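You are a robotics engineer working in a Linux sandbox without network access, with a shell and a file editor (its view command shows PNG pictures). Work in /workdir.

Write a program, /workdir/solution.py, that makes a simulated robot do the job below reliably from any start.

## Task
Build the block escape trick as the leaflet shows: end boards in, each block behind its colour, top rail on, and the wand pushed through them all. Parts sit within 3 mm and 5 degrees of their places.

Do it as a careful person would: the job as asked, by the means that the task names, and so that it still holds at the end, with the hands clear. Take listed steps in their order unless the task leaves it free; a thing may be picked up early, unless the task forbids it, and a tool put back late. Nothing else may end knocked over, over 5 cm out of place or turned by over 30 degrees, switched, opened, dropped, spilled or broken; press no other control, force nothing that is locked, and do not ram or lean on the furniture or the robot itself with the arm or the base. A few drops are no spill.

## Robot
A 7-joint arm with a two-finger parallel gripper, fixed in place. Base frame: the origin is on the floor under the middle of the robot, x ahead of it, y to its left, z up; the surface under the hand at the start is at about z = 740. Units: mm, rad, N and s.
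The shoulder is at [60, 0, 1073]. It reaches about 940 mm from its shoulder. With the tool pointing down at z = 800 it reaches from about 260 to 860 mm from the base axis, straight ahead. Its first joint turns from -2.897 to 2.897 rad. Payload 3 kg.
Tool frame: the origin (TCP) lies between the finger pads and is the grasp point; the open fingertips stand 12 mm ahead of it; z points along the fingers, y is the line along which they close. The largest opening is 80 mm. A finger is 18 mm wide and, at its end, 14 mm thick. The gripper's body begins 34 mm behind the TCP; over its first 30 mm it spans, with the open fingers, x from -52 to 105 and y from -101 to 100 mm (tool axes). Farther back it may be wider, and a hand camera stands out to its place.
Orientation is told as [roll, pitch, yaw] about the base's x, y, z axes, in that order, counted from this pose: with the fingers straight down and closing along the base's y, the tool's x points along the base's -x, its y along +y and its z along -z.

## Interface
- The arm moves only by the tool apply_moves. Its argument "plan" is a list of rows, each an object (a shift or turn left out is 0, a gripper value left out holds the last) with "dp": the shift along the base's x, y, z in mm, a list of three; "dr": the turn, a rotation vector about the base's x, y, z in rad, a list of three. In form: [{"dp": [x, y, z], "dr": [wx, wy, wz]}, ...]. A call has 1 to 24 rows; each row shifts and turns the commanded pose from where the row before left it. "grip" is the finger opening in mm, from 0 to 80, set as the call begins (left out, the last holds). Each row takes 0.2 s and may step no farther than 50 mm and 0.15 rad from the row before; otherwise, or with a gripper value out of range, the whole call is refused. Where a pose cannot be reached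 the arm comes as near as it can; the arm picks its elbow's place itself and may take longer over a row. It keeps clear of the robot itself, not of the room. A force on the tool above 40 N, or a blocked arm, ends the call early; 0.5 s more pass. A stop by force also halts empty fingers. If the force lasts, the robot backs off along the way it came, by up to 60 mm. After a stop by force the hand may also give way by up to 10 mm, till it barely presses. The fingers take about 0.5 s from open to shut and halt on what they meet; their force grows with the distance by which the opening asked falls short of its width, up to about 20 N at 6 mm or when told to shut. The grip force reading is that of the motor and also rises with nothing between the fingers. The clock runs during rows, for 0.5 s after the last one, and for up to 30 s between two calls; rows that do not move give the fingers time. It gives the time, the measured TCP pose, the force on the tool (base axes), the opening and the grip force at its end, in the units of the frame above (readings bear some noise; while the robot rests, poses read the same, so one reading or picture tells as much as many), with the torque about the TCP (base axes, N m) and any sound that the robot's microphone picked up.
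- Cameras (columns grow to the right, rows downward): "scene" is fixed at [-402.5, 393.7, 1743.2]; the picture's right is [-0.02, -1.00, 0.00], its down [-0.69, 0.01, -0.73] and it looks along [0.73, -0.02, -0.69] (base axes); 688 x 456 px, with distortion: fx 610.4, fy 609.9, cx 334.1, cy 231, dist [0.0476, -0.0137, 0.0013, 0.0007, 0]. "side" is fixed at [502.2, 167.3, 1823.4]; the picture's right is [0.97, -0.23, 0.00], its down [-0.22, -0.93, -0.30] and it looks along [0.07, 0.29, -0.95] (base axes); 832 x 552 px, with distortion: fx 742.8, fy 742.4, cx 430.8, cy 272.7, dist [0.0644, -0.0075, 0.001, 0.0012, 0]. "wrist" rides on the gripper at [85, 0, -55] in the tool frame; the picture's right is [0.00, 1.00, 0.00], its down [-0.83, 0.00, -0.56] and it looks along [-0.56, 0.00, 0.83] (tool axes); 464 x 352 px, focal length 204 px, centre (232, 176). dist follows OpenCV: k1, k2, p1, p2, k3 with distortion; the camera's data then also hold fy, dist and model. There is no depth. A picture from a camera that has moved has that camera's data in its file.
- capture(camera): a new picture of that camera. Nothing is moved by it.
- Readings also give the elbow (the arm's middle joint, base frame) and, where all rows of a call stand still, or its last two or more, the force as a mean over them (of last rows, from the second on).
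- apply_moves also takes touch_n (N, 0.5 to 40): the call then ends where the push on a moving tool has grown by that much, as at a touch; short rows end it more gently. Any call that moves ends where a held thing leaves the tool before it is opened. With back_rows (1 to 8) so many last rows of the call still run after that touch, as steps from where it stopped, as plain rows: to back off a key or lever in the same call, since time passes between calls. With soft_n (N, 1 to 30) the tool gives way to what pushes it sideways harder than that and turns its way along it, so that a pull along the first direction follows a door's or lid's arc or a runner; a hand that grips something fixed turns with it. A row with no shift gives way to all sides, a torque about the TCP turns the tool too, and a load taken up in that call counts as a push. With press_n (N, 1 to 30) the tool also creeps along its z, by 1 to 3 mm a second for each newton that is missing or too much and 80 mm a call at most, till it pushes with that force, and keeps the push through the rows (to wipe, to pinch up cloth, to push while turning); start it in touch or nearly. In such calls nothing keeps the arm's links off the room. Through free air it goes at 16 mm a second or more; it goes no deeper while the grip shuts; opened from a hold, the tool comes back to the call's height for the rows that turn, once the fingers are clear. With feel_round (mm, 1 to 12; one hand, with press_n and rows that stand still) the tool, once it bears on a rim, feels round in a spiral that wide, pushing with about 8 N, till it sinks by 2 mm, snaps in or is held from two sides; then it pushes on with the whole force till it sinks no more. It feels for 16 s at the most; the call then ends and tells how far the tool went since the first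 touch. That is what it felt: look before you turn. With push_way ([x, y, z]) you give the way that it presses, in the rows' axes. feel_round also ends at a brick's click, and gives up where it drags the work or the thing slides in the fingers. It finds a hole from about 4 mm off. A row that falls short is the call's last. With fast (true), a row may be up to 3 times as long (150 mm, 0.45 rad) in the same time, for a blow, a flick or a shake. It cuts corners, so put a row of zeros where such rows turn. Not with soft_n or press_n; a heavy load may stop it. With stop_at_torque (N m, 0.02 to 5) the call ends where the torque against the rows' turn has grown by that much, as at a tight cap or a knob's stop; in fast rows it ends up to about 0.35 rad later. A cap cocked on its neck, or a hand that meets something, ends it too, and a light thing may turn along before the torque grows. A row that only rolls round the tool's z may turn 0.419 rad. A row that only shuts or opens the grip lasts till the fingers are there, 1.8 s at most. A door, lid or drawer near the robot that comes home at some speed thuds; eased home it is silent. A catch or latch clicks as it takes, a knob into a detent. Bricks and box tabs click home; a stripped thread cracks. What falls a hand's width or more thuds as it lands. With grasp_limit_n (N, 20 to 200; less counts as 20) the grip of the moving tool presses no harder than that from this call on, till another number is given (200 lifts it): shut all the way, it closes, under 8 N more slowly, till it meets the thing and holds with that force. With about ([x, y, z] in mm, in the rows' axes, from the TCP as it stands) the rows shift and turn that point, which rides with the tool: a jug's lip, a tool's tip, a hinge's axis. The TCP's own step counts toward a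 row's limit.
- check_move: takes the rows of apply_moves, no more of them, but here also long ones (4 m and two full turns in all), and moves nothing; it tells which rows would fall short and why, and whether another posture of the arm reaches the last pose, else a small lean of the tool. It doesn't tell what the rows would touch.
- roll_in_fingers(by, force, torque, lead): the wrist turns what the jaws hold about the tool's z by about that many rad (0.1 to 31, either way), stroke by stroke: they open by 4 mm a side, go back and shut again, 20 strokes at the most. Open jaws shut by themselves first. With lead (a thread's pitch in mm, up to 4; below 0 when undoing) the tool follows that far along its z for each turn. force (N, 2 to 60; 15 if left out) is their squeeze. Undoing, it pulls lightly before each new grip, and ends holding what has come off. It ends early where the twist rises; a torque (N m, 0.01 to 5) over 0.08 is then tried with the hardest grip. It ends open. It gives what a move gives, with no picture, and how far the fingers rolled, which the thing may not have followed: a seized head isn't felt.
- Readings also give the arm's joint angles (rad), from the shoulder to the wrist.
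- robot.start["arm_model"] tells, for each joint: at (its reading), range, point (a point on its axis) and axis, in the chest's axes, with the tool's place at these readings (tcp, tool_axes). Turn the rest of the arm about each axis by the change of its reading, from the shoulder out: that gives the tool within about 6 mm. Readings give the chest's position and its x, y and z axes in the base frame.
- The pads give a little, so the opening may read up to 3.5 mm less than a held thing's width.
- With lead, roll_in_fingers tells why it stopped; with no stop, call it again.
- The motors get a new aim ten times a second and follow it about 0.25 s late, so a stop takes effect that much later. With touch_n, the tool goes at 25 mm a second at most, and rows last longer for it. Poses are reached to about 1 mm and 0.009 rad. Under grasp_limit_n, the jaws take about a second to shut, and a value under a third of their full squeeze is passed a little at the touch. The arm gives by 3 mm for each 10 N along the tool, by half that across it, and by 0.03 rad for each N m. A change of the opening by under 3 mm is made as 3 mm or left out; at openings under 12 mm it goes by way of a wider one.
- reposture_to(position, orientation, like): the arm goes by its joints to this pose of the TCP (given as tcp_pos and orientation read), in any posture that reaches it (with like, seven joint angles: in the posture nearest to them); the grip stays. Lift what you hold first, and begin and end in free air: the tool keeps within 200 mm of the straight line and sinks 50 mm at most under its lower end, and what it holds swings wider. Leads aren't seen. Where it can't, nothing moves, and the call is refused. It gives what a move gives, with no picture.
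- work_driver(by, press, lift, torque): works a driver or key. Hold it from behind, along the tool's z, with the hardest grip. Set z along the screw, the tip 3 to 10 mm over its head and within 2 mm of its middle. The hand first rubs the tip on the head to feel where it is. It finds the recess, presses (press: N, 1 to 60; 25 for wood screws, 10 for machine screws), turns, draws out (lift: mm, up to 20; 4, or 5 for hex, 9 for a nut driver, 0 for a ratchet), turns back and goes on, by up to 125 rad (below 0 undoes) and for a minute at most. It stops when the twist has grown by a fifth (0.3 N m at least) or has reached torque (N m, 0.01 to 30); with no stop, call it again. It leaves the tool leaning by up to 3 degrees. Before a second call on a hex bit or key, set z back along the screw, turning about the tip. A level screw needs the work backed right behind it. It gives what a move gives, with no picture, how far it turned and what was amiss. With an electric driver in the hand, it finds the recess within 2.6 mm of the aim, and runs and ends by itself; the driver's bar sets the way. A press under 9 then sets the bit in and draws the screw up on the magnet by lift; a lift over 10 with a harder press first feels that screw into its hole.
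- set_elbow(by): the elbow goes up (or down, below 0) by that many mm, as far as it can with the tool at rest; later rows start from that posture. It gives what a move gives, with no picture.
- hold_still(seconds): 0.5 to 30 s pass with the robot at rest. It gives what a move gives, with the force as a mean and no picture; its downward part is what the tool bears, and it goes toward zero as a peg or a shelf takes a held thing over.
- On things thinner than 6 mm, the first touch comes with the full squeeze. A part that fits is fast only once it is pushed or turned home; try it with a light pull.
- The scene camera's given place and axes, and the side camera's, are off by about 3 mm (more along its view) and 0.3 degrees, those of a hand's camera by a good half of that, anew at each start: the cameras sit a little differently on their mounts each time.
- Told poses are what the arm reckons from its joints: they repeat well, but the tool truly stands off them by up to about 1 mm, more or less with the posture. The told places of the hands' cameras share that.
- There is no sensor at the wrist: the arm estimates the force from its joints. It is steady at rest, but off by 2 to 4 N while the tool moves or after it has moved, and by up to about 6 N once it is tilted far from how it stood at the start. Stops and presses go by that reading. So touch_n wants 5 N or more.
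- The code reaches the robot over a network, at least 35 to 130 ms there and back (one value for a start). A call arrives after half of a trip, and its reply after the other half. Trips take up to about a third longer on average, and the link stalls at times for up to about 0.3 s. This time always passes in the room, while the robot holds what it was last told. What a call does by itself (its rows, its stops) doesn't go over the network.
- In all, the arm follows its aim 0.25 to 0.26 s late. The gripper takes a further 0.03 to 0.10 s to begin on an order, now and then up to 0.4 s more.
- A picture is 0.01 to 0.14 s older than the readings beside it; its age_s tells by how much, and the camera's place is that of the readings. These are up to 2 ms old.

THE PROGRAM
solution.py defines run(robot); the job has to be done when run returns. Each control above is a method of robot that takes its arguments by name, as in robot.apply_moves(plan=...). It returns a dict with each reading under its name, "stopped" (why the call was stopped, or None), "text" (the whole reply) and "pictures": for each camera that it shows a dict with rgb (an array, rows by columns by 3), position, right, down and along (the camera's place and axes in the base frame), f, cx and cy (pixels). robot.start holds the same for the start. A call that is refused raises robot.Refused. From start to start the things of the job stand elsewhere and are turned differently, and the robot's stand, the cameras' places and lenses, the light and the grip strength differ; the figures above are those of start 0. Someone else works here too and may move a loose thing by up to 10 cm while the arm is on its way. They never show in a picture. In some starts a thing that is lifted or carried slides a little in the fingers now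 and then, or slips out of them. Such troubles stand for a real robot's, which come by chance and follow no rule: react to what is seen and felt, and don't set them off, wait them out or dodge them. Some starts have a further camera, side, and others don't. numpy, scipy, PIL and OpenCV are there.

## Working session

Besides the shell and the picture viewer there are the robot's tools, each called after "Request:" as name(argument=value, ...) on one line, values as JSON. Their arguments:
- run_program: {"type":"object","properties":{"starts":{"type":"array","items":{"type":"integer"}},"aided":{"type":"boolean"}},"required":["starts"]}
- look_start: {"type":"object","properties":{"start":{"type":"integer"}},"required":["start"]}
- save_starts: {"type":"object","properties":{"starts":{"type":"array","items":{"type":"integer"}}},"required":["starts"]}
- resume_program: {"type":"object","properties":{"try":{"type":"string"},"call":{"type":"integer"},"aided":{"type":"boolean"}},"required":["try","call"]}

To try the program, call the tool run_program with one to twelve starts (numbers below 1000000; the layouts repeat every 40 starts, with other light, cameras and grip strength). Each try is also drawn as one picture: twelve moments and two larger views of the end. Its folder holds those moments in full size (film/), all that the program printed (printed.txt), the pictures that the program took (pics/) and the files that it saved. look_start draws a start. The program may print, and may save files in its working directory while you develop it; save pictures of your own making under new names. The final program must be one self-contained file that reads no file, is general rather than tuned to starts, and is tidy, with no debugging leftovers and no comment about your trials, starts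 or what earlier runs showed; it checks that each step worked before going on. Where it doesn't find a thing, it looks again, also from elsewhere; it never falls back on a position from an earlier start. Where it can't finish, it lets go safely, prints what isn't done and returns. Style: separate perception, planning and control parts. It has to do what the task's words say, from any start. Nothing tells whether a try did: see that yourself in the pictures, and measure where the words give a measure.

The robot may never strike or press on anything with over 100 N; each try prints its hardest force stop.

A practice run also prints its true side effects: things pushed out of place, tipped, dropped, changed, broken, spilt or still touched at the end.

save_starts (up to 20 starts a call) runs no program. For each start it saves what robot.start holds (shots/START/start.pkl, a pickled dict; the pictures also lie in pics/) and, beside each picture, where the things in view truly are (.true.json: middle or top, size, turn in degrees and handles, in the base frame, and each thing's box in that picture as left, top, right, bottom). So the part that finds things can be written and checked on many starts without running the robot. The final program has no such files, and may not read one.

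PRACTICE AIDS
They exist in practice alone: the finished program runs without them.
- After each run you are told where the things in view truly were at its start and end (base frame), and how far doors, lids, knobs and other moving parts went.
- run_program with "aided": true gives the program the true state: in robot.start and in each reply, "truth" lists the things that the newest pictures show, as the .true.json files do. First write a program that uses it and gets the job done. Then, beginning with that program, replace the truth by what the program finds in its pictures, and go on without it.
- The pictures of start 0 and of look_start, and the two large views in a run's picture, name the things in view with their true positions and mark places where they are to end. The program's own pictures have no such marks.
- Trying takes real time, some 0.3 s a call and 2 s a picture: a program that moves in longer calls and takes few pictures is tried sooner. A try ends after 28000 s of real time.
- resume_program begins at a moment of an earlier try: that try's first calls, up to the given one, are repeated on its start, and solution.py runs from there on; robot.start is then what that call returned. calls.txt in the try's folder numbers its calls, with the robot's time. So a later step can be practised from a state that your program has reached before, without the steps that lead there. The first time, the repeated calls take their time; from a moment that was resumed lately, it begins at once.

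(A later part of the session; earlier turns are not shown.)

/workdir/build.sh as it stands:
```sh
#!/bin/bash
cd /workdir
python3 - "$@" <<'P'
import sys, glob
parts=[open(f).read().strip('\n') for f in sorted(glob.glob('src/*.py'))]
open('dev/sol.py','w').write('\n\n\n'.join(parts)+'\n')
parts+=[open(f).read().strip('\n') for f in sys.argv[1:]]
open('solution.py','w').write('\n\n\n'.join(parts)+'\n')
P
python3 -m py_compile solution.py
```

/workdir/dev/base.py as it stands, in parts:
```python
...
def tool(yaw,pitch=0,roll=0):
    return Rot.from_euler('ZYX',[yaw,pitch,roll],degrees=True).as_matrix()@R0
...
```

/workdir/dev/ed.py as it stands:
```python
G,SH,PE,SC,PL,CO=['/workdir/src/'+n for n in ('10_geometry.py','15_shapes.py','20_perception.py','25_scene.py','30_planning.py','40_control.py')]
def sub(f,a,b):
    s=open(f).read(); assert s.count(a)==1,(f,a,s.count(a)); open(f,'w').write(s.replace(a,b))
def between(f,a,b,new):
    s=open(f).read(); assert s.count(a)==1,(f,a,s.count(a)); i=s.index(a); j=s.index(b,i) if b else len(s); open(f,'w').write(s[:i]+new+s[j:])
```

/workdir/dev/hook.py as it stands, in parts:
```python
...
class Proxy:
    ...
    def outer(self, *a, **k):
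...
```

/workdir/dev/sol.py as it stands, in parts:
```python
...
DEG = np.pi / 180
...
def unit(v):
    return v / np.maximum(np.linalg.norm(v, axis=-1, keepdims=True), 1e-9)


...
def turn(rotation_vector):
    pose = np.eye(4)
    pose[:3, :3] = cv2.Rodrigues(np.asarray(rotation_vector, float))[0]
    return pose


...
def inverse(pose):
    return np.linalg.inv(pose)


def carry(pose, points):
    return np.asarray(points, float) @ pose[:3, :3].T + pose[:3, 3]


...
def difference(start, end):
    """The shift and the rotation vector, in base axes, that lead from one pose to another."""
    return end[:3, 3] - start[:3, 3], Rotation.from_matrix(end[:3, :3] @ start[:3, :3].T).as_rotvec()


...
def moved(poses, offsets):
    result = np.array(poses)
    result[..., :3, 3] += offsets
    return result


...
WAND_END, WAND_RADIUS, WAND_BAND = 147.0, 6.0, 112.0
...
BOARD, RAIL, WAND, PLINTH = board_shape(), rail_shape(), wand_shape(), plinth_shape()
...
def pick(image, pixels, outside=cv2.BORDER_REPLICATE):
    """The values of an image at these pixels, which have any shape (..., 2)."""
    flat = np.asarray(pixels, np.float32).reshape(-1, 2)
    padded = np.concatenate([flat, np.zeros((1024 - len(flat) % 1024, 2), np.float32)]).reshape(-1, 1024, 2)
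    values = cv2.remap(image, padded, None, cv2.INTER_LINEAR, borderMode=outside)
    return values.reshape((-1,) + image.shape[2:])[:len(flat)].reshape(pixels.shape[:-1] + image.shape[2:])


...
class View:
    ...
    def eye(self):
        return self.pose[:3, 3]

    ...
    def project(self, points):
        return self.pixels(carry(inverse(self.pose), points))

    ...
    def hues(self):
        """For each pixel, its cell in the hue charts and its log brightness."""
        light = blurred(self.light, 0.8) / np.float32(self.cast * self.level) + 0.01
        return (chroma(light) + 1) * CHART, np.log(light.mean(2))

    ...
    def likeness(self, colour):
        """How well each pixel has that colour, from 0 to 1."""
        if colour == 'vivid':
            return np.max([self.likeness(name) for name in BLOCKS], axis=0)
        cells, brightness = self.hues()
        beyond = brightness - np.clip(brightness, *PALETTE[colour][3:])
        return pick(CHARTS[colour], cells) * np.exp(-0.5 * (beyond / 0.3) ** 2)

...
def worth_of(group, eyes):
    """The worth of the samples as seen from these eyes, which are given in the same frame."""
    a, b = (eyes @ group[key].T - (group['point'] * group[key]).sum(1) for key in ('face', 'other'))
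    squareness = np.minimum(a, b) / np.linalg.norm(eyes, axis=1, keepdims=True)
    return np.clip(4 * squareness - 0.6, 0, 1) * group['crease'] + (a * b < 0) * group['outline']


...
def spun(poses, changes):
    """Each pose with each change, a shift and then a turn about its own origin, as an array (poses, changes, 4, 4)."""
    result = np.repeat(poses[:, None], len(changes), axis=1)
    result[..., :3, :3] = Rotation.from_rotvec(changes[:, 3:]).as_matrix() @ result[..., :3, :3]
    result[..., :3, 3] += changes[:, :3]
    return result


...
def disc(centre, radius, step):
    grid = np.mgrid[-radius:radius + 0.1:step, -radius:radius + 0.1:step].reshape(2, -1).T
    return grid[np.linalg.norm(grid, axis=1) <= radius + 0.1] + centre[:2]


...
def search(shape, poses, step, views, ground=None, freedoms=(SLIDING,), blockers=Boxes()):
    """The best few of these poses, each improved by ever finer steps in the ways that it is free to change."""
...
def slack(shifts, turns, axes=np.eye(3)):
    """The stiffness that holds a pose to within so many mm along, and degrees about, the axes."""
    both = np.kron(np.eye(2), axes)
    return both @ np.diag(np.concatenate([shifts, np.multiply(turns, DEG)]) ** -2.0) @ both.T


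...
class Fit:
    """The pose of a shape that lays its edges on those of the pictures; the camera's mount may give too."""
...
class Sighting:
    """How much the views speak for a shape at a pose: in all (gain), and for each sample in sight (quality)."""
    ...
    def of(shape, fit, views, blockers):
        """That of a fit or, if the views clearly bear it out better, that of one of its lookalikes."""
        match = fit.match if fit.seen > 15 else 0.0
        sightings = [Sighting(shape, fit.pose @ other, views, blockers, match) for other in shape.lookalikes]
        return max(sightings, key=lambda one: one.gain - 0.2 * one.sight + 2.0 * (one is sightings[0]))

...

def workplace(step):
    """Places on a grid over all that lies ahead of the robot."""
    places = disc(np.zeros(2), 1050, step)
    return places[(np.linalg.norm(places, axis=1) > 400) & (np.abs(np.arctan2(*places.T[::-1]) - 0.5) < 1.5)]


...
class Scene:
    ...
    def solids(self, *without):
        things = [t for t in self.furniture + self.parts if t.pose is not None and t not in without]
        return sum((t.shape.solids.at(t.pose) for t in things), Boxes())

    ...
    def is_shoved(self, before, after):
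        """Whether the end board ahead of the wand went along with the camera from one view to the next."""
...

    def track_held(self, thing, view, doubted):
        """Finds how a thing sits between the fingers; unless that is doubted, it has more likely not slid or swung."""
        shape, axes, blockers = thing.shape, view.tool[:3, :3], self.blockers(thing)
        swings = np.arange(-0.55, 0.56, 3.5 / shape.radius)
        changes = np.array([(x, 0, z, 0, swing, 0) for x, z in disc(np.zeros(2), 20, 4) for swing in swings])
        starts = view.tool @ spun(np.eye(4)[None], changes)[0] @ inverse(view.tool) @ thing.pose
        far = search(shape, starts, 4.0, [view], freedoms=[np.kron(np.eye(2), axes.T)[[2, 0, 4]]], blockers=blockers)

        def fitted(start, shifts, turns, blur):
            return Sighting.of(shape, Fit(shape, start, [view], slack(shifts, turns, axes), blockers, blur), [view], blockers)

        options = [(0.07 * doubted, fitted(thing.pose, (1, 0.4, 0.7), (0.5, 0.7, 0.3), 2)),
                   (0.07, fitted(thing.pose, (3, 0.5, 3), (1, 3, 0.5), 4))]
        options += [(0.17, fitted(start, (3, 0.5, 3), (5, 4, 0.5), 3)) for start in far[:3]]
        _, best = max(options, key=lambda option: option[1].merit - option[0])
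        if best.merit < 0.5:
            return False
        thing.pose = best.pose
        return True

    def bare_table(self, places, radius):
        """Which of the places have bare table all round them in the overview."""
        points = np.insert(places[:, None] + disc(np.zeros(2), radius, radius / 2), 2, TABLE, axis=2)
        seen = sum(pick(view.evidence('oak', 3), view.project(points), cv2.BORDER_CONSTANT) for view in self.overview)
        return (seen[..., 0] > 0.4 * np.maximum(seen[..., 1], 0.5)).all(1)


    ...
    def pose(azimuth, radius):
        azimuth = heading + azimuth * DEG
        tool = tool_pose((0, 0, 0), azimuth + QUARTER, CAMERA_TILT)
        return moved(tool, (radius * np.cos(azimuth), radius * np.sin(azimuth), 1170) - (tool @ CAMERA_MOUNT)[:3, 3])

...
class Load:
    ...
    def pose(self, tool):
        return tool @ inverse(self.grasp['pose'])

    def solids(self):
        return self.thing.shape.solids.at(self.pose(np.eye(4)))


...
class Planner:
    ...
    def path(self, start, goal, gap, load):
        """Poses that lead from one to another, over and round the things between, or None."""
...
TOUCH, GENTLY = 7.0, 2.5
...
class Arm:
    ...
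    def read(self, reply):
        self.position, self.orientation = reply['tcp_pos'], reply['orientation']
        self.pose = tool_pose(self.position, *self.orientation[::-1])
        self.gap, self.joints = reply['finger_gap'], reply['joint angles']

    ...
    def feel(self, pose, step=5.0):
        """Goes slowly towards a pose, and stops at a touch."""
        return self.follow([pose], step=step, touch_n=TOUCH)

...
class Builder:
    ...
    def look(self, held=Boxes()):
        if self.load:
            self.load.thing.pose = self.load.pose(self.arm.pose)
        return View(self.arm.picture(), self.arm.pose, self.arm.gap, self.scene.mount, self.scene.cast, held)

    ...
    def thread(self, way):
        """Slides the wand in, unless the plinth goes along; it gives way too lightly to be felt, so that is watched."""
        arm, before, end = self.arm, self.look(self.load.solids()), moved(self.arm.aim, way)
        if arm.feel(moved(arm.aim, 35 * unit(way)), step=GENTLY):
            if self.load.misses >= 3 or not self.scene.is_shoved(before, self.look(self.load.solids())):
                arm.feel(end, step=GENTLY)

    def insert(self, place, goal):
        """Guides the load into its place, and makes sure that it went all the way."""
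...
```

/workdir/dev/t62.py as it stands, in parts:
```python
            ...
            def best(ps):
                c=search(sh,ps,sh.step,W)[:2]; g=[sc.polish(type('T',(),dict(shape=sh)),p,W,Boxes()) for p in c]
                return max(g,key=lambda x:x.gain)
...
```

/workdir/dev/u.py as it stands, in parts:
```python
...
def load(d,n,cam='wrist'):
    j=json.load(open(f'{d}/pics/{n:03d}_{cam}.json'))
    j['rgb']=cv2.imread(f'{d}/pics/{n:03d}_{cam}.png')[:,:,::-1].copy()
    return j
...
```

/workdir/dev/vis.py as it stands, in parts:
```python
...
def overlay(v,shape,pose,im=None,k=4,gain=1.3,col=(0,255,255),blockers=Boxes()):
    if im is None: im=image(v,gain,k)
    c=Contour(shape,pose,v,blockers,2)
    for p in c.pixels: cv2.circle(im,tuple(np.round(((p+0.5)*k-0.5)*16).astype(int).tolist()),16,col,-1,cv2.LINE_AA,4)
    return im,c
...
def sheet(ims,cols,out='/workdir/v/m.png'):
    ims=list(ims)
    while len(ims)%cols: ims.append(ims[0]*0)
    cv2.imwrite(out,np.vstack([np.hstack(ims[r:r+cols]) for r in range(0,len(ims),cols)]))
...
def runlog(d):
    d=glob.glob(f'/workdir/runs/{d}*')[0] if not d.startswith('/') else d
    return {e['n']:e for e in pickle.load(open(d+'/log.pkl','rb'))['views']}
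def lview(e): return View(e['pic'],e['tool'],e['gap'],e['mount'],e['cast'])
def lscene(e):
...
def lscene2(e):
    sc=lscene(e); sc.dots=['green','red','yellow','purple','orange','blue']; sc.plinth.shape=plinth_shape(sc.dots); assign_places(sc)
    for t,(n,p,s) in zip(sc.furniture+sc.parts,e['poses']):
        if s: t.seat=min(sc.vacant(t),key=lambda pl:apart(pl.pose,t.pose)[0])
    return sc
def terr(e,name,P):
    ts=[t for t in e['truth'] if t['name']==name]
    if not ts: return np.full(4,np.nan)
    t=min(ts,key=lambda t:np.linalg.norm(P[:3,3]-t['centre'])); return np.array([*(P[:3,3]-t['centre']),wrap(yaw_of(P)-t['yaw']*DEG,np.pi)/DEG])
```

```bash
cd /workdir; grep -h "STAGE" runs/02[2-9]*/hook.txt runs/03*/hook.txt | awk '{print $5}' | sort | uniq -c; grep "STAGE SHOVED" runs/0*/hook.txt | cut -c1-120; cd dev; cat > t77.py <<'E'
from vis import *
L=runlog('035_start275'); ims=[]
for n in (1,3,5,7,10):
    e=L[n]; sc=lscene2(e); v=lview(e); t=sc.held
    axes, blockers = v.tool[:3,:3], sc.blockers(t); best=[]
    print(n)
    for a in (0,-2,-4,-6,-8,-10):
        start=v.tool@turn(Y*a*DEG)@inverse(v.tool)@t.pose
        s=Sighting.of(WAND,Fit(WAND,start,[v],slack((2, 0.5, 1.5), (0.5, 1.5, 0.3),axes),blockers,2),[v],blockers)
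        m,sp=difference(inverse(v.tool)@t.pose,inverse(v.tool)@s.pose)
        print('  ',a,m,sp/DEG,'q%.2f m%.2f merit %.2f gain %.0f'%(s.quality,s.match,s.merit,s.gain),terr(e,'black wand',s.pose))
        best.append(s)
    tr=min(best,key=lambda s:abs(terr(e,'black wand',s.pose)[3]))
    for P in (best[0].pose,tr.pose):
        im,c=overlay(v,WAND,P,k=6,blockers=blockers); tip=min((carry(P,(w*WAND_END,0,0)) for w in (-1,1)),key=lambda p:carry(inverse(v.tool),p)[0])
        cx,cy=(v.project(tip)*6).astype(int); im=cv2.copyMakeBorder(im,300,300,300,300,0)
        ims.append(im[cy+300-120:cy+300+300,cx+300-100:cx+300+100])
sheet(ims[0::2]+ims[1::2],5)
E
python3 t77.py
```

```text
      2 SHOVED
     68 stayed
runs/023_start155/hook.txt:[452s c241 p55]    STAGE SHOVED err [21.2 67.3 -0.8] 11.9 [-0.7, 2.8, -0.5]
runs/024_start148/hook.txt:[425s c255 p61]    STAGE SHOVED err [58.9 29.4 -0.2] 12.0 [0.7, 0.5, 1.1]
1
   0 [-0.53  0.12  0.23] [ 0.04 -0.3   0.08] q0.42 m0.53 merit 0.95 gain 52 [-3.35  2.29  3.13 -1.95]
   -2 [0.36 0.95 3.43] [ 0.02 -4.92  0.15] q0.41 m0.63 merit 1.03 gain 51 [-3.88  1.47 -0.15  0.3 ]
   -4 [0.25 0.94 4.13] [ 0.03 -5.21  0.16] q0.40 m0.66 merit 1.06 gain 50 [-3.74  1.08 -0.72  0.43]
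   -6 [0.08 0.85 4.83] [ 0.03 -5.48  0.15] q0.39 m0.66 merit 1.05 gain 49 [-3.56  0.61 -1.25  0.58]
   -8 [-1.35  1.06  3.03] [-0.01 -7.93  0.04] q0.34 m0.45 merit 0.79 gain 38 [-2.21  1.48  0.4   1.92]
   -10 [-0.66  0.75  5.56] [-0.01 -9.39 -0.03] q0.32 m0.45 merit 0.77 gain 36 [-2.83  0.02 -1.7   2.72]
3
   0 [-0.29  0.28  1.13] [-0.01 -0.79 -0.04] q0.45 m0.49 merit 0.94 gain 55 [-2.95  1.8   2.59 -1.83]
   -2 [-0.09  0.38  2.3 ] [ 0.01 -1.28  0.01] q0.46 m0.51 merit 0.97 gain 57 [-3.08  1.32  1.52 -1.62]
   -4 [-0.02  1.04  4.72] [-0.03 -5.58 -0.04] q0.42 m0.66 merit 1.08 gain 53 [-2.92  0.64 -0.9   0.55]
   -6 [-0.1   1.02  5.07] [-0.03 -5.72 -0.04] q0.41 m0.67 merit 1.08 gain 52 [-2.83  0.43 -1.18  0.62]
   -8 [-1.21  0.93  4.45] [-0.01 -8.91 -0.04] q0.36 m0.47 merit 0.83 gain 39 [-1.8   0.48 -0.44  2.22]
   -10 [-0.95  0.93  4.99] [-0.01 -9.26 -0.04] q0.36 m0.48 merit 0.84 gain 39 [-2.03  0.25 -0.94  2.39]
5
   0 [-0.62 -0.01  0.3 ] [-0.   -0.27 -0.04] q0.41 m0.63 merit 1.05 gain 53 [-1.65 -1.21 -3.86 -1.45]
   -2 [-0.82 -0.01  0.51] [-0.01 -0.33 -0.04] q0.41 m0.63 merit 1.05 gain 53 [-1.47 -1.36 -4.01 -1.42]
   -4 [-1.32  0.1  -0.69] [-0.06 -3.21 -0.27] q0.40 m0.68 merit 1.08 gain 51 [-0.93 -0.77 -2.99  0.19]
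   -6 [-1.51  0.05 -0.14] [-0.07 -3.42 -0.29] q0.39 m0.66 merit 1.05 gain 51 [-0.77 -1.12 -3.42  0.32]
   -8 [-1.15 -0.08  0.65] [-0.   -7.82 -0.11] q0.35 m0.43 merit 0.78 gain 37 [-1.16 -1.56 -4.07  2.33]
   -10 [-1.1   0.58  4.48] [-0.03 -9.97  0.4 ] q0.35 m0.42 merit 0.77 gain 37 [-1.14 -2.9  -7.72  2.96]
7
   0 [-0.58 -0.05  1.27] [ 0.01 -1.97 -0.01] q0.45 m0.66 merit 1.11 gain 59 [-0.53 -1.34 -2.98 -1.66]
   -2 [-0.68 -0.05  1.59] [ 0.01 -2.08 -0.01] q0.44 m0.66 merit 1.11 gain 58 [-0.44 -1.52 -3.25 -1.6 ]
   -4 [-1.15  0.07  0.22] [-0.03 -5.23 -0.22] q0.40 m0.67 merit 1.07 gain 49 [ 0.08 -0.84 -2.07  0.15]
   -6 [-1.19  0.03  0.65] [-0.03 -5.46 -0.24] q0.39 m0.66 merit 1.04 gain 46 [ 0.09 -1.09 -2.42  0.28]
   -8 [-1.26  0.01  1.11] [-0.04 -5.69 -0.27] q0.37 m0.64 merit 1.01 gain 45 [ 0.15 -1.35 -2.8   0.41]
   -10 [-2.28 -0.2   1.78] [ 0.02 -9.74 -0.47] q0.37 m0.49 merit 0.86 gain 35 [ 1.09 -2.08 -3.17  2.63]
10
   0 [-0.12 -0.1   1.08] [ 0.01 -2.06  0.02] q0.47 m0.68 merit 1.15 gain 63 [-0.44 -2.4  -4.14 -1.54]
   -2 [-0.23 -0.1   1.35] [ 0.01 -2.16  0.02] q0.47 m0.68 merit 1.15 gain 62 [-0.35 -2.56 -4.37 -1.49]
   -4 [-1.05  0.06 -0.52] [-0.   -5.38 -0.16] q0.43 m0.67 merit 1.11 gain 48 [ 0.59 -1.67 -2.77  0.3 ]
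   -6 [-1.05  0.04 -0.15] [-0.   -5.59 -0.18] q0.42 m0.66 merit 1.08 gain 46 [ 0.56 -1.87 -3.08  0.41]
   -8 [-0.93 -0.01  0.54] [-0.   -5.99 -0.23] q0.41 m0.63 merit 1.03 gain 45 [ 0.4  -2.24 -3.66  0.66]
   -10 [-1.93 -0.13  1.21] [ 0.03 -8.68 -0.36] q0.35 m0.53 merit 0.87 gain 32 [ 1.31 -2.9  -4.11  2.14]
```

View /workdir/v/m.png

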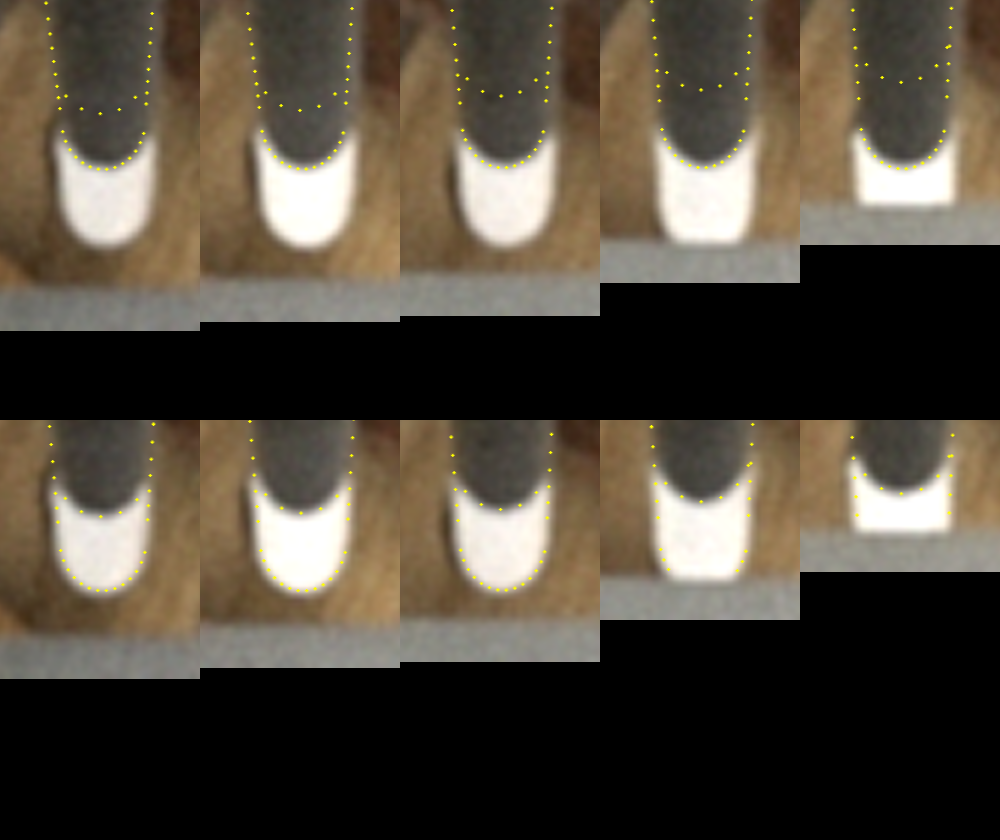

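```bash
cd /workdir/dev; cat > t78.py <<'E'
from vis import *
for r,n,a in [('035_start275',1,-4),('035_start275',3,-4),('028_start195',42,-3),('028_start191',41,3),('028_start196',41,0),('025_start165',41,0)]:
    e=runlog(r)[n]; sc=lscene2(e); v=lview(e); t=sc.held
    axes, blockers = v.tool[:3,:3], sc.blockers(t)
    P=Fit(WAND,v.tool@turn(Y*a*DEG)@inverse(v.tool)@t.pose,[v],slack((2, 0.5, 1.5), (0.5, 1.5, 0.3),axes),blockers,2).pose
    w=min((-1,1),key=lambda w:carry(inverse(v.tool)@P,(w*WAND_END,0,0))[0])
    xs=np.array([40,70,90,100,106,116,124,132,140,144,151,154,165])
    px=v.project(carry(P,np.outer(xs*w,X)))
    print(r,n,'level %.3f'%v.level,'cast',v.cast,'px tip',px[9].round(),'eye',carry(inverse(P),v.eye).round())
    print('  bright',pick(v.hues()[1],px))
    for c in('black','ivory','white'): print('  ',c,pick(v.likeness(c),px))
    print('  rgb',(pick(v.light,px[[1,7]])**(1/2.2)*255).round().ravel(), 'worth',[ (k,worth_of(g,carry(inverse(P),v.eye)[None]).round(1)[0].sum().round(1)) for k,g in WAND.colours.items()],WAND.colour_worth)
E
python3 t78.py
```

```text
035_start275 1 level 0.044 cast [1.06 1.   0.9 ] px tip [230. 328.] eye [-60.  -8.  51.]
  bright [-1.83 -1.07 -0.8  -0.73 -0.48 -0.43 -0.35  0.64  2.3   2.37  2.36  2.35  2.28]
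   black [0.8  0.71 0.18 0.14 0.02 0.01 0.01 0.   0.   0.   0.   0.   0.  ]
   ivory [0.51 0.99 0.95 0.99 0.98 0.97 0.99 0.98 0.91 0.92 0.94 0.95 0.99]
   white [0.   0.04 0.22 0.36 0.8  0.86 0.92 0.98 0.92 0.92 0.94 0.95 0.99]
  rgb [38. 37. 34. 73. 71. 67.] worth [('black', np.float64(24.0)), ('white', np.float64(-6.0)), ('ivory', np.float64(18.0))] 1.775
035_start275 3 level 0.059 cast [1.06 1.   0.9 ] px tip [230. 330.] eye [-60.  -8.  52.]
  bright [-1.98 -1.12 -0.81 -0.63 -0.51 -0.35 -0.37  0.75  2.3   2.33  2.35  2.34  2.23]
   black [0.93 0.65 0.22 0.07 0.03 0.01 0.01 0.   0.   0.   0.   0.   0.  ]
   ivory [0.28 0.92 0.99 0.98 0.98 0.99 0.98 0.97 0.91 0.92 0.94 0.94 0.97]
   white [0.   0.02 0.23 0.53 0.74 0.97 0.95 0.96 0.91 0.92 0.94 0.95 0.97]
  rgb [43. 43. 36. 86. 83. 78.] worth [('black', np.float64(24.0)), ('white', np.float64(-6.0)), ('ivory', np.float64(18.0))] 1.775
028_start195 42 level 0.069 cast [1.03 1.   0.86] px tip [234. 319.] eye [-62. -10.  49.]
  bright [-2.09 -1.48 -1.12 -0.96 -0.92 -0.66 -0.67  0.    2.24  2.22  2.21  2.21  2.18]
   black [0.79 0.66 0.55 0.35 0.27 0.09 0.1  0.   0.   0.   0.   0.   0.  ]
   ivory [0.14 0.99 0.97 0.98 0.98 0.97 0.95 0.96 0.82 0.83 0.89 0.9  0.92]
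   white [0.   0.   0.02 0.07 0.09 0.46 0.43 0.96 0.81 0.83 0.89 0.9  0.92]
  rgb [40. 38. 33. 46. 42. 37.] worth [('black', np.float64(24.0)), ('white', np.float64(-6.0)), ('ivory', np.float64(18.0))] 1.775
028_start191 41 level 0.073 cast [1. 1. 1.] px tip [232. 300.] eye [162.  -4.  28.]
  bright [-0.12 -0.1   0.01  0.04  0.04  0.01 -0.01 -0.03 -0.04 -0.04 -0.02  0.01  0.19]
   black [0. 0. 0. 0. 0. 0. 0. 0. 0. 0. 0. 0. 0.]
   ivory [0.99 0.99 0.99 0.99 0.99 0.99 0.99 0.99 0.99 0.99 0.99 0.99 0.99]
   white [0.99 0.99 0.99 0.99 0.99 0.98 0.98 0.98 0.98 0.98 0.98 0.99 0.99]
  rgb [74. 74. 71. 76. 77. 73.] worth [('black', np.float64(1.6)), ('white', np.float64(-0.4)), ('ivory', np.float64(1.2))] 1.775
028_start196 41 level 0.057 cast [1.02 1.   0.92] px tip [230. 329.] eye [153.  -9.  44.]
  bright [-0.21 -0.06 -0.1  -0.08 -0.03  0.01  0.04 -0.    0.25  0.87  1.87  2.22  2.49]
   black [0. 0. 0. 0. 0. 0. 0. 0. 0. 0. 0. 0. 0.]
   ivory [0.99 0.98 0.99 0.99 0.99 0.99 0.99 0.99 0.99 0.97 0.94 0.93 0.94]
   white [0.98 0.97 0.98 0.98 0.97 0.98 0.98 0.98 0.98 0.97 0.95 0.94 0.94]
  rgb [70. 67. 62. 73. 70. 64.] worth [('black', np.float64(12.8)), ('white', np.float64(-3.2)), ('ivory', np.float64(9.6))] 1.775
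025_start165 41 level 0.050 cast [1.13 1.   0.71] px tip [232. 312.] eye [-160.   -6.   35.]
  bright [0.24 0.33 0.34 0.37 0.38 0.38 0.36 0.36 0.34 0.34 0.38 0.51 0.99]
   black [0. 0. 0. 0. 0. 0. 0. 0. 0. 0. 0. 0. 0.]
   ivory [0.93 0.92 0.95 0.93 0.92 0.93 0.92 0.91 0.93 0.94 0.95 0.95 0.91]
   white [0.93 0.93 0.95 0.93 0.92 0.93 0.92 0.91 0.93 0.94 0.95 0.95 0.91]
  rgb [80. 75. 66. 81. 76. 68.] worth [('black', np.float64(6.4)), ('white', np.float64(-1.6)), ('ivory', np.float64(4.8))] 1.775
```

```bash
cd /workdir/dev; cat > t79.py <<'E'
from vis import *
import os
def band_contrast(pose, view):
    surface = WAND_RADIUS * unit(carry(inverse(pose), view.eye) * (0, 1, 1))
    points = np.multiply.outer(np.outer((-1, 1), (WAND_BAND - 10, WAND_BAND + 10)), X) + surface
    found = pick(np.dstack([view.hues()[1], view.free]), view.project(carry(pose, points)), cv2.BORDER_CONSTANT)
    return np.clip(np.diff(found[..., 0])[:, 0] * found[..., 1].min(1), 0, 1.5).max() / 1.5
def tpitch(e):
    T=[x for x in e['truth'] if x['name']=='black wand']
    if not T or 'foot_top_z' not in T[0]: return 0.0 if T else np.nan
    T=T[0]; t=T.get('tilt',0)*DEG; rng=T['foot_top_z'][1]-T['foot_top_z'][0]
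    ps=np.arange(0,20,0.05)*DEG; cz=abs(np.cos(t)); sy=np.sqrt(np.maximum(1-cz**2-np.sin(ps)**2,0))
    return ps[np.abs(294*np.sin(ps)+12*(cz+sy)-rng).argmin()]/DEG
out=[]
for f in sorted(glob.glob('/workdir/runs/0[123]*/log.pkl')):
    if int(f.split('/')[-2][:3])<17: continue
    d=pickle.load(open(f,'rb')); V={e['n']:e for e in d['views']}
    for x in d['events']:
        if x['kind']!='held' or x['name']!='wand': continue
        e=V[x['pic']]; sc=lscene(e); view=lview(e); thing=sc.held
        shape, axes, blockers = thing.shape, view.tool[:3, :3], sc.blockers(thing)
        swings = np.arange(-0.55, 0.56, 3.5 / shape.radius)
        changes = np.array([(x, 0, z, 0, swing, 0) for x, z in disc(np.zeros(2), 20, 4) for swing in swings])
        starts = view.tool @ spun(np.eye(4)[None], changes)[0] @ inverse(view.tool) @ thing.pose
        far = search(shape, starts, 4.0, [view], freedoms=[np.kron(np.eye(2), axes.T)[[2, 0, 4]]], blockers=blockers)
        def fitted(start, shifts, turns, blur):
            return Sighting.of(shape, Fit(shape, start, [view], slack(shifts, turns, axes), blockers, blur), [view], blockers)
        options = [('firm', fitted(thing.pose, (1, 0.4, 0.7), (0.5, 0.7, 0.3), 2)), ('loose', fitted(thing.pose, (3, 0.5, 3), (1, 3, 0.5), 4))]
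        options += [('far', fitted(start, (3, 0.5, 3), (5, 4, 0.5), 3)) for start in far[:3]]
        options += [('sw',fitted(view.tool@turn(Y*a*DEG)@inverse(view.tool)@thing.pose,(2, 0.5, 1.5), (0.5, 1.5, 0.3), 2)) for a in (-9,-6,-3,3,6,9)]
        tp=tpitch(e)
        out.append((f.split('/')[-2],x['pic'],[(k,s.merit,band_contrast(s.pose,view),abs(np.arcsin(s.pose[2,0])/DEG)-tp,terr(e,'black wand',s.pose),carry(inverse(thing.pose),s.pose[:3,3])[0]) for k,s in options]))
pickle.dump(out,open('/tmp/held.pkl','wb'))
E
time python3 t79.py; cat > t80.py <<'E'
import pickle, numpy as np
np.set_printoptions(precision=1,suppress=True,linewidth=170)
out=pickle.load(open('/tmp/held.pkl','rb'))
def choose(o,pen,w): return max((x for x in o if x[0] in pen),key=lambda x:x[1]-pen[x[0]]+w*x[2])
def err(x): return np.hypot(np.hypot(x[3],x[4][3])*2.6,x[4][2])
old=dict(firm=0,loose=.07,far=.17)
for name,pen,w in [('old',old,0),('old+c',old,.3),('sw',{**old,'sw':.1},0),('sw+c.15',{**old,'sw':.1},.15),('sw+c.3',{**old,'sw':.1},.3),('sw.07+c.3',{**old,'sw':.07},.3),('sw.17+c.3',{**old,'sw':.17},.3),('sw+c.5',{**old,'sw':.1},.5)]:
    E=np.array([err(choose(o,pen,w)) for _,_,o in out]); E=E[np.isfinite(E)]
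    print(name,len(E),'median %.2f'%np.median(E),'>3:',(E>3).sum(),'>5:',(E>5).sum(),'>8:',(E>8).sum())
pen={**old,'sw':.1}
for r,n,o in out:
    a,b=choose(o,old,0),choose(o,pen,.3); c=min(o,key=err)
    if max(err(a),err(b))>4: print(r,n,'|'.join(' %s m%.2f c%.1f e%.1f '%(x[0],x[1],x[2],err(x)) for x in (a,b,c)))
E
python3 t80.py
```

```text
old 132 median 1.19 >3: 23 >5: 16 >8: 6
old+c 132 median 1.19 >3: 18 >5: 10 >8: 6
sw 132 median 1.19 >3: 21 >5: 14 >8: 6
sw+c.15 132 median 1.19 >3: 15 >5: 7 >8: 5
sw+c.3 132 median 1.19 >3: 15 >5: 6 >8: 5
sw.07+c.3 132 median 1.19 >3: 16 >5: 6 >8: 6
sw.17+c.3 132 median 1.19 >3: 15 >5: 6 >8: 5
sw+c.5 132 median 1.19 >3: 16 >5: 7 >8: 6
017_start108 48  firm m1.19 c0.0 e1.1 | sw m1.29 c-0.0 e4.5 | loose m1.23 c0.0 e0.7 
018_start89 56  loose m1.08 c1.0 e4.5 | loose m1.08 c1.0 e4.5 | firm m0.99 c1.0 e1.6 
019_start95 47  loose m1.17 c1.0 e5.0 | loose m1.17 c1.0 e5.0 | firm m1.06 c1.0 e0.7 
019_start95 48  loose m0.80 c1.0 e42.2 | loose m0.80 c1.0 e42.2 | sw m0.81 c1.0 e26.1 
024_start148 50  far m1.27 c1.0 e5.4 | sw m1.28 c1.0 e2.7 | far m1.23 c1.0 e1.8 
024_start148 56  loose m1.15 c0.0 e6.9 | sw m1.27 c0.0 e1.1 | sw m1.27 c0.0 e0.8 
024_start148 59  loose m1.28 c0.0 e5.0 | loose m1.28 c0.0 e5.0 | sw m1.30 c0.0 e3.4 
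024_start148 64  firm m1.28 c0.0 e4.0 | sw m1.40 c0.0 e2.9 | far m1.43 c0.0 e2.6 
028_start195 42  firm m1.21 c0.2 e6.7 | loose m1.26 c1.0 e2.0 | sw m1.25 c1.0 e2.0 
028_start195 44  firm m1.21 c0.2 e7.6 | loose m1.27 c1.0 e1.7 | loose m1.27 c1.0 e1.7 
028_start195 46  firm m1.22 c0.1 e7.0 | sw m1.25 c1.0 e2.3 | sw m1.25 c1.0 e2.3 
028_start195 48  firm m1.21 c0.2 e7.5 | loose m1.26 c1.0 e1.7 | loose m1.26 c1.0 e1.7 
028_start195 51  firm m1.24 c0.2 e6.9 | loose m1.26 c1.0 e1.6 | loose m1.26 c1.0 e1.6 
028_start195 63  loose m0.85 c0.0 e32.2 | loose m0.85 c0.0 e32.2 | sw m0.76 c0.0 e26.5 
035_start275 1  firm m0.95 c0.0 e11.3 | sw m1.05 c1.0 e3.0 | sw m1.05 c1.0 e1.7 
035_start275 3  loose m1.08 c0.2 e4.9 | sw m1.09 c1.0 e3.1 | sw m1.08 c1.0 e2.4 
035_start275 5  firm m1.04 c0.2 e6.1 | sw m1.08 c1.0 e4.3 | far m1.00 c1.0 e3.2 
035_start275 7  firm m1.11 c0.1 e7.4 | sw m1.04 c1.0 e4.4 | sw m1.04 c1.0 e4.4 
035_start275 10  firm m1.13 c0.1 e8.3 | firm m1.13 c0.1 e8.3 | far m1.08 c0.0 e2.4 
035_start275 18  far m0.78 c0.3 e8.0 | far m0.78 c0.3 e8.0 | loose m0.65 c0.0 e3.1 
035_start275 21  firm m0.61 c0.2 e19.4 | firm m0.61 c0.2 e19.4 | sw m0.59 c0.0 e8.4 
real	0m55.646s
user	0m48.667s
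sys	0m2.752s
```

```bash
cd /workdir/dev; sed -i "s/options += \[('sw',fitted(view.tool@turn(Y\*a\*DEG)@inverse(view.tool)@thing.pose,(2, 0.5, 1.5), (0.5, 1.5, 0.3), 2)) for a in (-9,-6,-3,3,6,9)\]/&\n        options += [('sx',fitted(view.tool@turn(Y*a*DEG)@inverse(view.tool)@thing.pose,(3, 0.5, 3), (5, 4, 0.5), 3)) for a in (-9,-6,-3,3,6,9)]/" t79.py; python3 t79.py; python3 - <<'E'
import pickle, numpy as np
out=pickle.load(open('/tmp/held.pkl','rb'))
def choose(o,pen,w): return max((x for x in o if x[0] in pen),key=lambda x:x[1]-pen[x[0]]+w*x[2])
def err(x): return np.hypot(np.hypot(x[3],x[4][3])*2.6,x[4][2])
old=dict(firm=0,loose=.07,far=.17)
for name,pen,w in [('old',old,0),('sw.17+c.3',{**old,'sw':.17},.3),('sx.17+c.3',{**old,'sx':.17},.3),('sx.17+c.4',{**old,'sx':.17},.4),('sw.13+c.3',{**old,'sw':.13},.3)]:
    E=np.array([err(choose(o,pen,w)) for _,_,o in out]); E=E[np.isfinite(E)]
    print(name,len(E),'median %.2f'%np.median(E),'>2:',(E>2).sum(),'>3:',(E>3).sum(),'>4:',(E>4).sum(),'>5:',(E>5).sum(),'>8:',(E>8).sum())
pen={**old,'sx':.17}
for r,n,o in out:
    a,b=choose(o,old,0),choose(o,pen,.3); c=min(o,key=err)
    if err(b)>3 or abs(b[5])>5: print(r,n,'|'.join(' %s m%.2f c%.1f e%.1f slide%.0f'%(x[0],x[1],x[2],err(x),x[5]) for x in (a,b,c)))
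E
```

```text
old 132 median 1.19 >2: 30 >3: 23 >4: 20 >5: 16 >8: 6
sw.17+c.3 132 median 1.19 >2: 25 >3: 15 >4: 11 >5: 6 >8: 5
sx.17+c.3 132 median 1.19 >2: 26 >3: 15 >4: 9 >5: 6 >8: 5
sx.17+c.4 132 median 1.19 >2: 27 >3: 16 >4: 10 >5: 7 >8: 5
sw.13+c.3 132 median 1.19 >2: 26 >3: 15 >4: 11 >5: 6 >8: 5
018_start89 56  loose m1.08 c1.0 e4.5 slide0| loose m1.08 c1.0 e4.5 slide0| firm m0.99 c1.0 e1.6 slide0
019_start95 47  loose m1.17 c1.0 e5.0 slide-0| loose m1.17 c1.0 e5.0 slide-0| firm m1.06 c1.0 e0.7 slide-0
019_start95 48  loose m0.80 c1.0 e42.2 slide4| sx m0.92 c1.0 e16.6 slide1| sx m0.92 c1.0 e16.6 slide1
023_start155 53  loose m1.11 c1.0 e3.4 slide-0| loose m1.11 c1.0 e3.4 slide-0| sw m1.11 c1.0 e3.3 slide0
023_start155 58  firm m1.05 c1.0 e3.0 slide0| firm m1.05 c1.0 e3.0 slide0| loose m1.05 c1.0 e2.8 slide-0
024_start148 51  firm m1.18 c1.0 e3.7 slide-0| firm m1.18 c1.0 e3.7 slide-0| far m1.28 c1.0 e1.7 slide-11
024_start148 59  loose m1.28 c0.0 e5.0 slide1| loose m1.28 c0.0 e5.0 slide1| sw m1.30 c0.0 e3.4 slide1
024_start148 64  firm m1.28 c0.0 e4.0 slide0| firm m1.28 c0.0 e4.0 slide0| far m1.43 c0.0 e2.6 slide3
028_start195 63  loose m0.85 c0.0 e32.2 slide-1| loose m0.85 c0.0 e32.2 slide-1| sw m0.76 c0.0 e26.5 slide-2
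035_start275 3  loose m1.08 c0.2 e4.9 slide2| sx m1.07 c1.0 e3.2 slide2| sw m1.08 c1.0 e2.4 slide1
035_start275 5  firm m1.04 c0.2 e6.1 slide0| sx m1.08 c1.0 e3.8 slide1| far m1.00 c1.0 e3.2 slide12
035_start275 7  firm m1.11 c0.1 e7.4 slide0| sx m1.07 c1.0 e3.4 slide1| sx m1.07 c1.0 e3.4 slide1
035_start275 10  firm m1.13 c0.1 e8.3 slide0| firm m1.13 c0.1 e8.3 slide0| far m1.08 c0.0 e2.4 slide6
035_start275 18  far m0.78 c0.3 e8.0 slide28| far m0.78 c0.3 e8.0 slide28| sx m0.43 c0.6 e1.2 slide1
035_start275 21  firm m0.61 c0.2 e19.4 slide0| firm m0.61 c0.2 e19.4 slide0| sx m0.80 c0.0 e6.0 slide-1
```

```bash
cd /workdir; cat > /tmp/e5.py <<'E'
import sys; sys.path.insert(0,'/workdir/dev')
from ed import *
s=open(SC).read()
a=s.index("    def track_held(self"); b=s.index("    def bare_table(self")
s=s[:a]+'''    def track_held(self, thing, view, doubted):
        """Finds how a thing sits between the fingers; unless that is doubted, it has more likely not slid or swung."""
        shape, axes, blockers = thing.shape, view.tool[:3, :3], self.blockers(thing)

        def slipped(places, swings):
            changes = np.array([(x, 0, z, 0, swing, 0) for x, z in places for swing in swings])
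            return view.tool @ spun(np.eye(4)[None], changes)[0] @ inverse(view.tool) @ thing.pose

        def fitted(start, shifts, turns, blur, handicap):
            found = Sighting.of(shape, Fit(shape, start, [view], slack(shifts, turns, axes), blockers, blur), [view], blockers)
            return found.merit - handicap + (0.3 * tip_contrast(found.pose, view) if shape is WAND else 0), found

        grid = slipped(disc(np.zeros(2), 20, 4), np.arange(-0.55, 0.56, 3.5 / shape.radius))
        starts = list(search(shape, grid, 4.0, [view], freedoms=[np.kron(np.eye(2), axes.T)[[2, 0, 4]]], blockers=blockers)[:3])
        if shape is WAND:
            starts.extend(slipped([(0, 0)], np.array([-9, -6, -3, 3, 6, 9]) * DEG))
        options = [fitted(thing.pose, (1, 0.4, 0.7), (0.5, 0.7, 0.3), 2, handicap=0.07 * doubted),
                   fitted(thing.pose, (3, 0.5, 3), (1, 3, 0.5), 4, handicap=0.07)]
        options += [fitted(start, (3, 0.5, 3), (5, 4, 0.5), 3, handicap=0.17) for start in starts]
        _, best = max(options, key=lambda option: option[0])
        if best.merit < 0.5:
            return False
        thing.pose = best.pose
        return True

'''+s[b:]
s=s.replace('''def workplace(step):''','''def tip_contrast(pose, view):
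    """How plainly, from 0 to 1, a white tip begins where a wand at this pose has one; seen lengthwise, its black looks pale."""
    surface = WAND_RADIUS * unit(carry(inverse(pose), view.eye) * (0, 1, 1))
    points = np.multiply.outer(np.outer((-1, 1), (WAND_BAND - 10, WAND_BAND + 10)), X) + surface
    found = pick(np.dstack([view.hues()[1], view.free]), view.project(carry(pose, points)), cv2.BORDER_CONSTANT)
    return np.clip((found[:, 1, 0] - found[:, 0, 0]) * found[..., 1].min(1) / 1.5, 0, 1).max()


def workplace(step):''')
open(SC,'w').write(s)
sub(CO,'''        if arm.feel(moved(arm.aim, 35 * unit(way)), step=GENTLY):
            if self.load.misses >= 3 or not self.scene.is_shoved(before, self.look(self.load.solids())):
                arm.feel(end, step=GENTLY)
''','''        if arm.feel(moved(arm.aim, 35 * unit(way)), step=GENTLY):
            if not self.scene.is_shoved(before, self.look(self.load.solids())):
                arm.feel(end, step=GENTLY)
''')
E
python3 /tmp/e5.py; ./build.sh dev/hook.py dev/resume275.py
```

```text
(no output)
```

Request:
resume_program(try="029_start275", call=188, aided=true)

```text
start 275: the program ran to its end; ended at 456 s after 61 calls; force stops 0; side effects: none; picture: runs/036_start275/film.png
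truly, at the start (base frame, mm): weighted plinth middle [516.0, 51.0, 755.0], turned 165.0 degrees; green block middle [628.0, 270.0, 762.0], turned -95.0 degrees; red block middle [579.0, 217.0, 762.0], turned -9.0 degrees; yellow block middle [628.0, 336.0, 762.0], turned -174.0 degrees; purple block middle [564.0, 336.0, 762.0], turned -90.0 degrees; orange block middle [628.0, 204.0, 762.0], turned 0.0 degrees; blue block middle [564.0, 270.0, 762.0], turned 0.0 degrees; end board middle [695.0, 310.0, 774.0], turned -90.0 degrees; end board middle [695.0, 230.0, 774.0], turned -90.0 degrees; top rail middle [737.0, -306.0, 762.0], turned -88.0 degrees; black wand middle [687.0, -308.0, 762.0], turned -88.0 degrees
truly, at the end (base frame, mm): weighted plinth middle [516.0, 51.0, 755.0], turned 165.0 degrees; green block middle [603.0, 27.0, 781.0], turned 165.0 degrees; red block middle [568.0, 37.0, 781.0], turned -15.0 degrees; yellow block middle [533.0, 46.0, 781.0], turned 165.0 degrees; purple block middle [499.0, 56.0, 781.0], turned 165.0 degrees; orange block middle [463.0, 65.0, 781.0], turned -15.0 degrees; blue block middle [429.0, 75.0, 781.0], turned -15.0 degrees; end board middle [629.0, 20.0, 786.0], turned 165.0 degrees; end board middle [402.0, 82.0, 786.0], turned -15.0 degrees; top rail middle [516.0, 51.0, 807.0], turned -15.0 degrees; black wand middle [516.0, 51.0, 780.0], turned 165.0 degrees; block escape leaflet middle [895.0, 30.0, 873.0], turned -90.0 degrees; block tray middle [630.0, 270.0, 746.0], turned -90.0 degrees; wand tray middle [715.0, -307.0, 751.0], turned -88.0 degrees
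```

```bash
cd /workdir; grep -v "SOUND\|plinth True" $(ls -d runs/*_start275 | tail -1)/hook.txt | cut -c1-200 | sed -n '5,16p;$p'
```

```text
[357s c5 p0] UNWOUND [ 2.3  0.1 -1.8  2.   0.1  1.1  0.7] -> [ 1.2 -0.  -0.6  2.  -0.   1.1  0.7] like [ 0.5 -0.   0.   2.  -0.   1.1  0.7] [0.4 0.3 0.4] [-0.4  0.1  0. ] clock: 357.1 | tcp_pos: [529.
[361s c7 p1]   held wand True [-0.2  1.  -0.7] [ 0.  -0.9 -0.2] q49/0.40 err [-3.8  1.5  0.6] 0.1 tilt38
[370s c14 p3]    STAGE stayed err [0.  1.2 0.1] -0.3 [0.9, -1.3, -2.5]
[375s c15 p3] INSERT r323 tw-28 p-8 ro-30 mouth [-0.2 -0.2  0.4] [ 0.4  0.2 -0.1] -> [-0.7 -0.2  0.2] [-0.  -0.1  0.2] n2 end [ 0.4 -0.6 -0.1] [-0.1  0.2 -0.1] None [-1.8, 0.1, -2.1]
[378s c18 p4]   track wand True [-2.8 -1.4 -0.6] [-0.   0.   0.4] q40/0.59 err [-0.7 -0.1 -1.5] 1.0 tilt39 OFFSET 180.5
[380s c20 p5]   track wand True [-0.9 -0.6 -0.1] [ 0.  -0.  -0.1] q64/0.57 err [ 0.1  0.1 -2. ] 0.9 tilt39 OFFSET 179.6
[385s c23 p5] SEIZE wand w12 gap26 at [30.  -1.4  3.8] r277 tw-39 p-4 ro-20 read 11.2 off [ 0.1 -0.  -0.4] [ 0.  -0.1  0. ]
[393s c27 p5] PUSHED to 144.0 felt [ 0.4 -0.1  0.5] [ 0.2 -0.1 -0.1] [-0.5, -1.8, -1.2] gap 10.8
[395s c29 p6]   track wand True [-0.3 -0.5 -1. ] [ 0.   0.2 -0.4] q64/0.53 err [ 0.1 -0.9 -1. ] -0.7 tilt45 OFFSET 143.7
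[401s c32 p6] SEIZE wand w12 gap26 at [90.  -1.4  3.8] r258 tw-42 p-1 ro-21 read 10.8 off [-0.6 -0.   0.1] [-0.   0.1 -0. ]
[410s c36 p6] PUSHED to 86.2 felt [-0.5 -0.1  0.1] [ 0.1  0.  -0.2] [-2.0, 0.3, -1.7] gap 10.8
[411s c38 p7]   track wand True [-0.4 -2.7 -0.6] [-0.   0.1  0.9] q42/0.47 err [ 0.6  1.9 -0.8] 0.6 tilt45 OFFSET 85.8
[455s c60 p10] VERDICT n 10 worst 0.8 orange block yaw 0 wand [-0.  0.  0.]
```

```bash
cd /workdir; ./build.sh dev/hook.py
```

```text
(no output)
```

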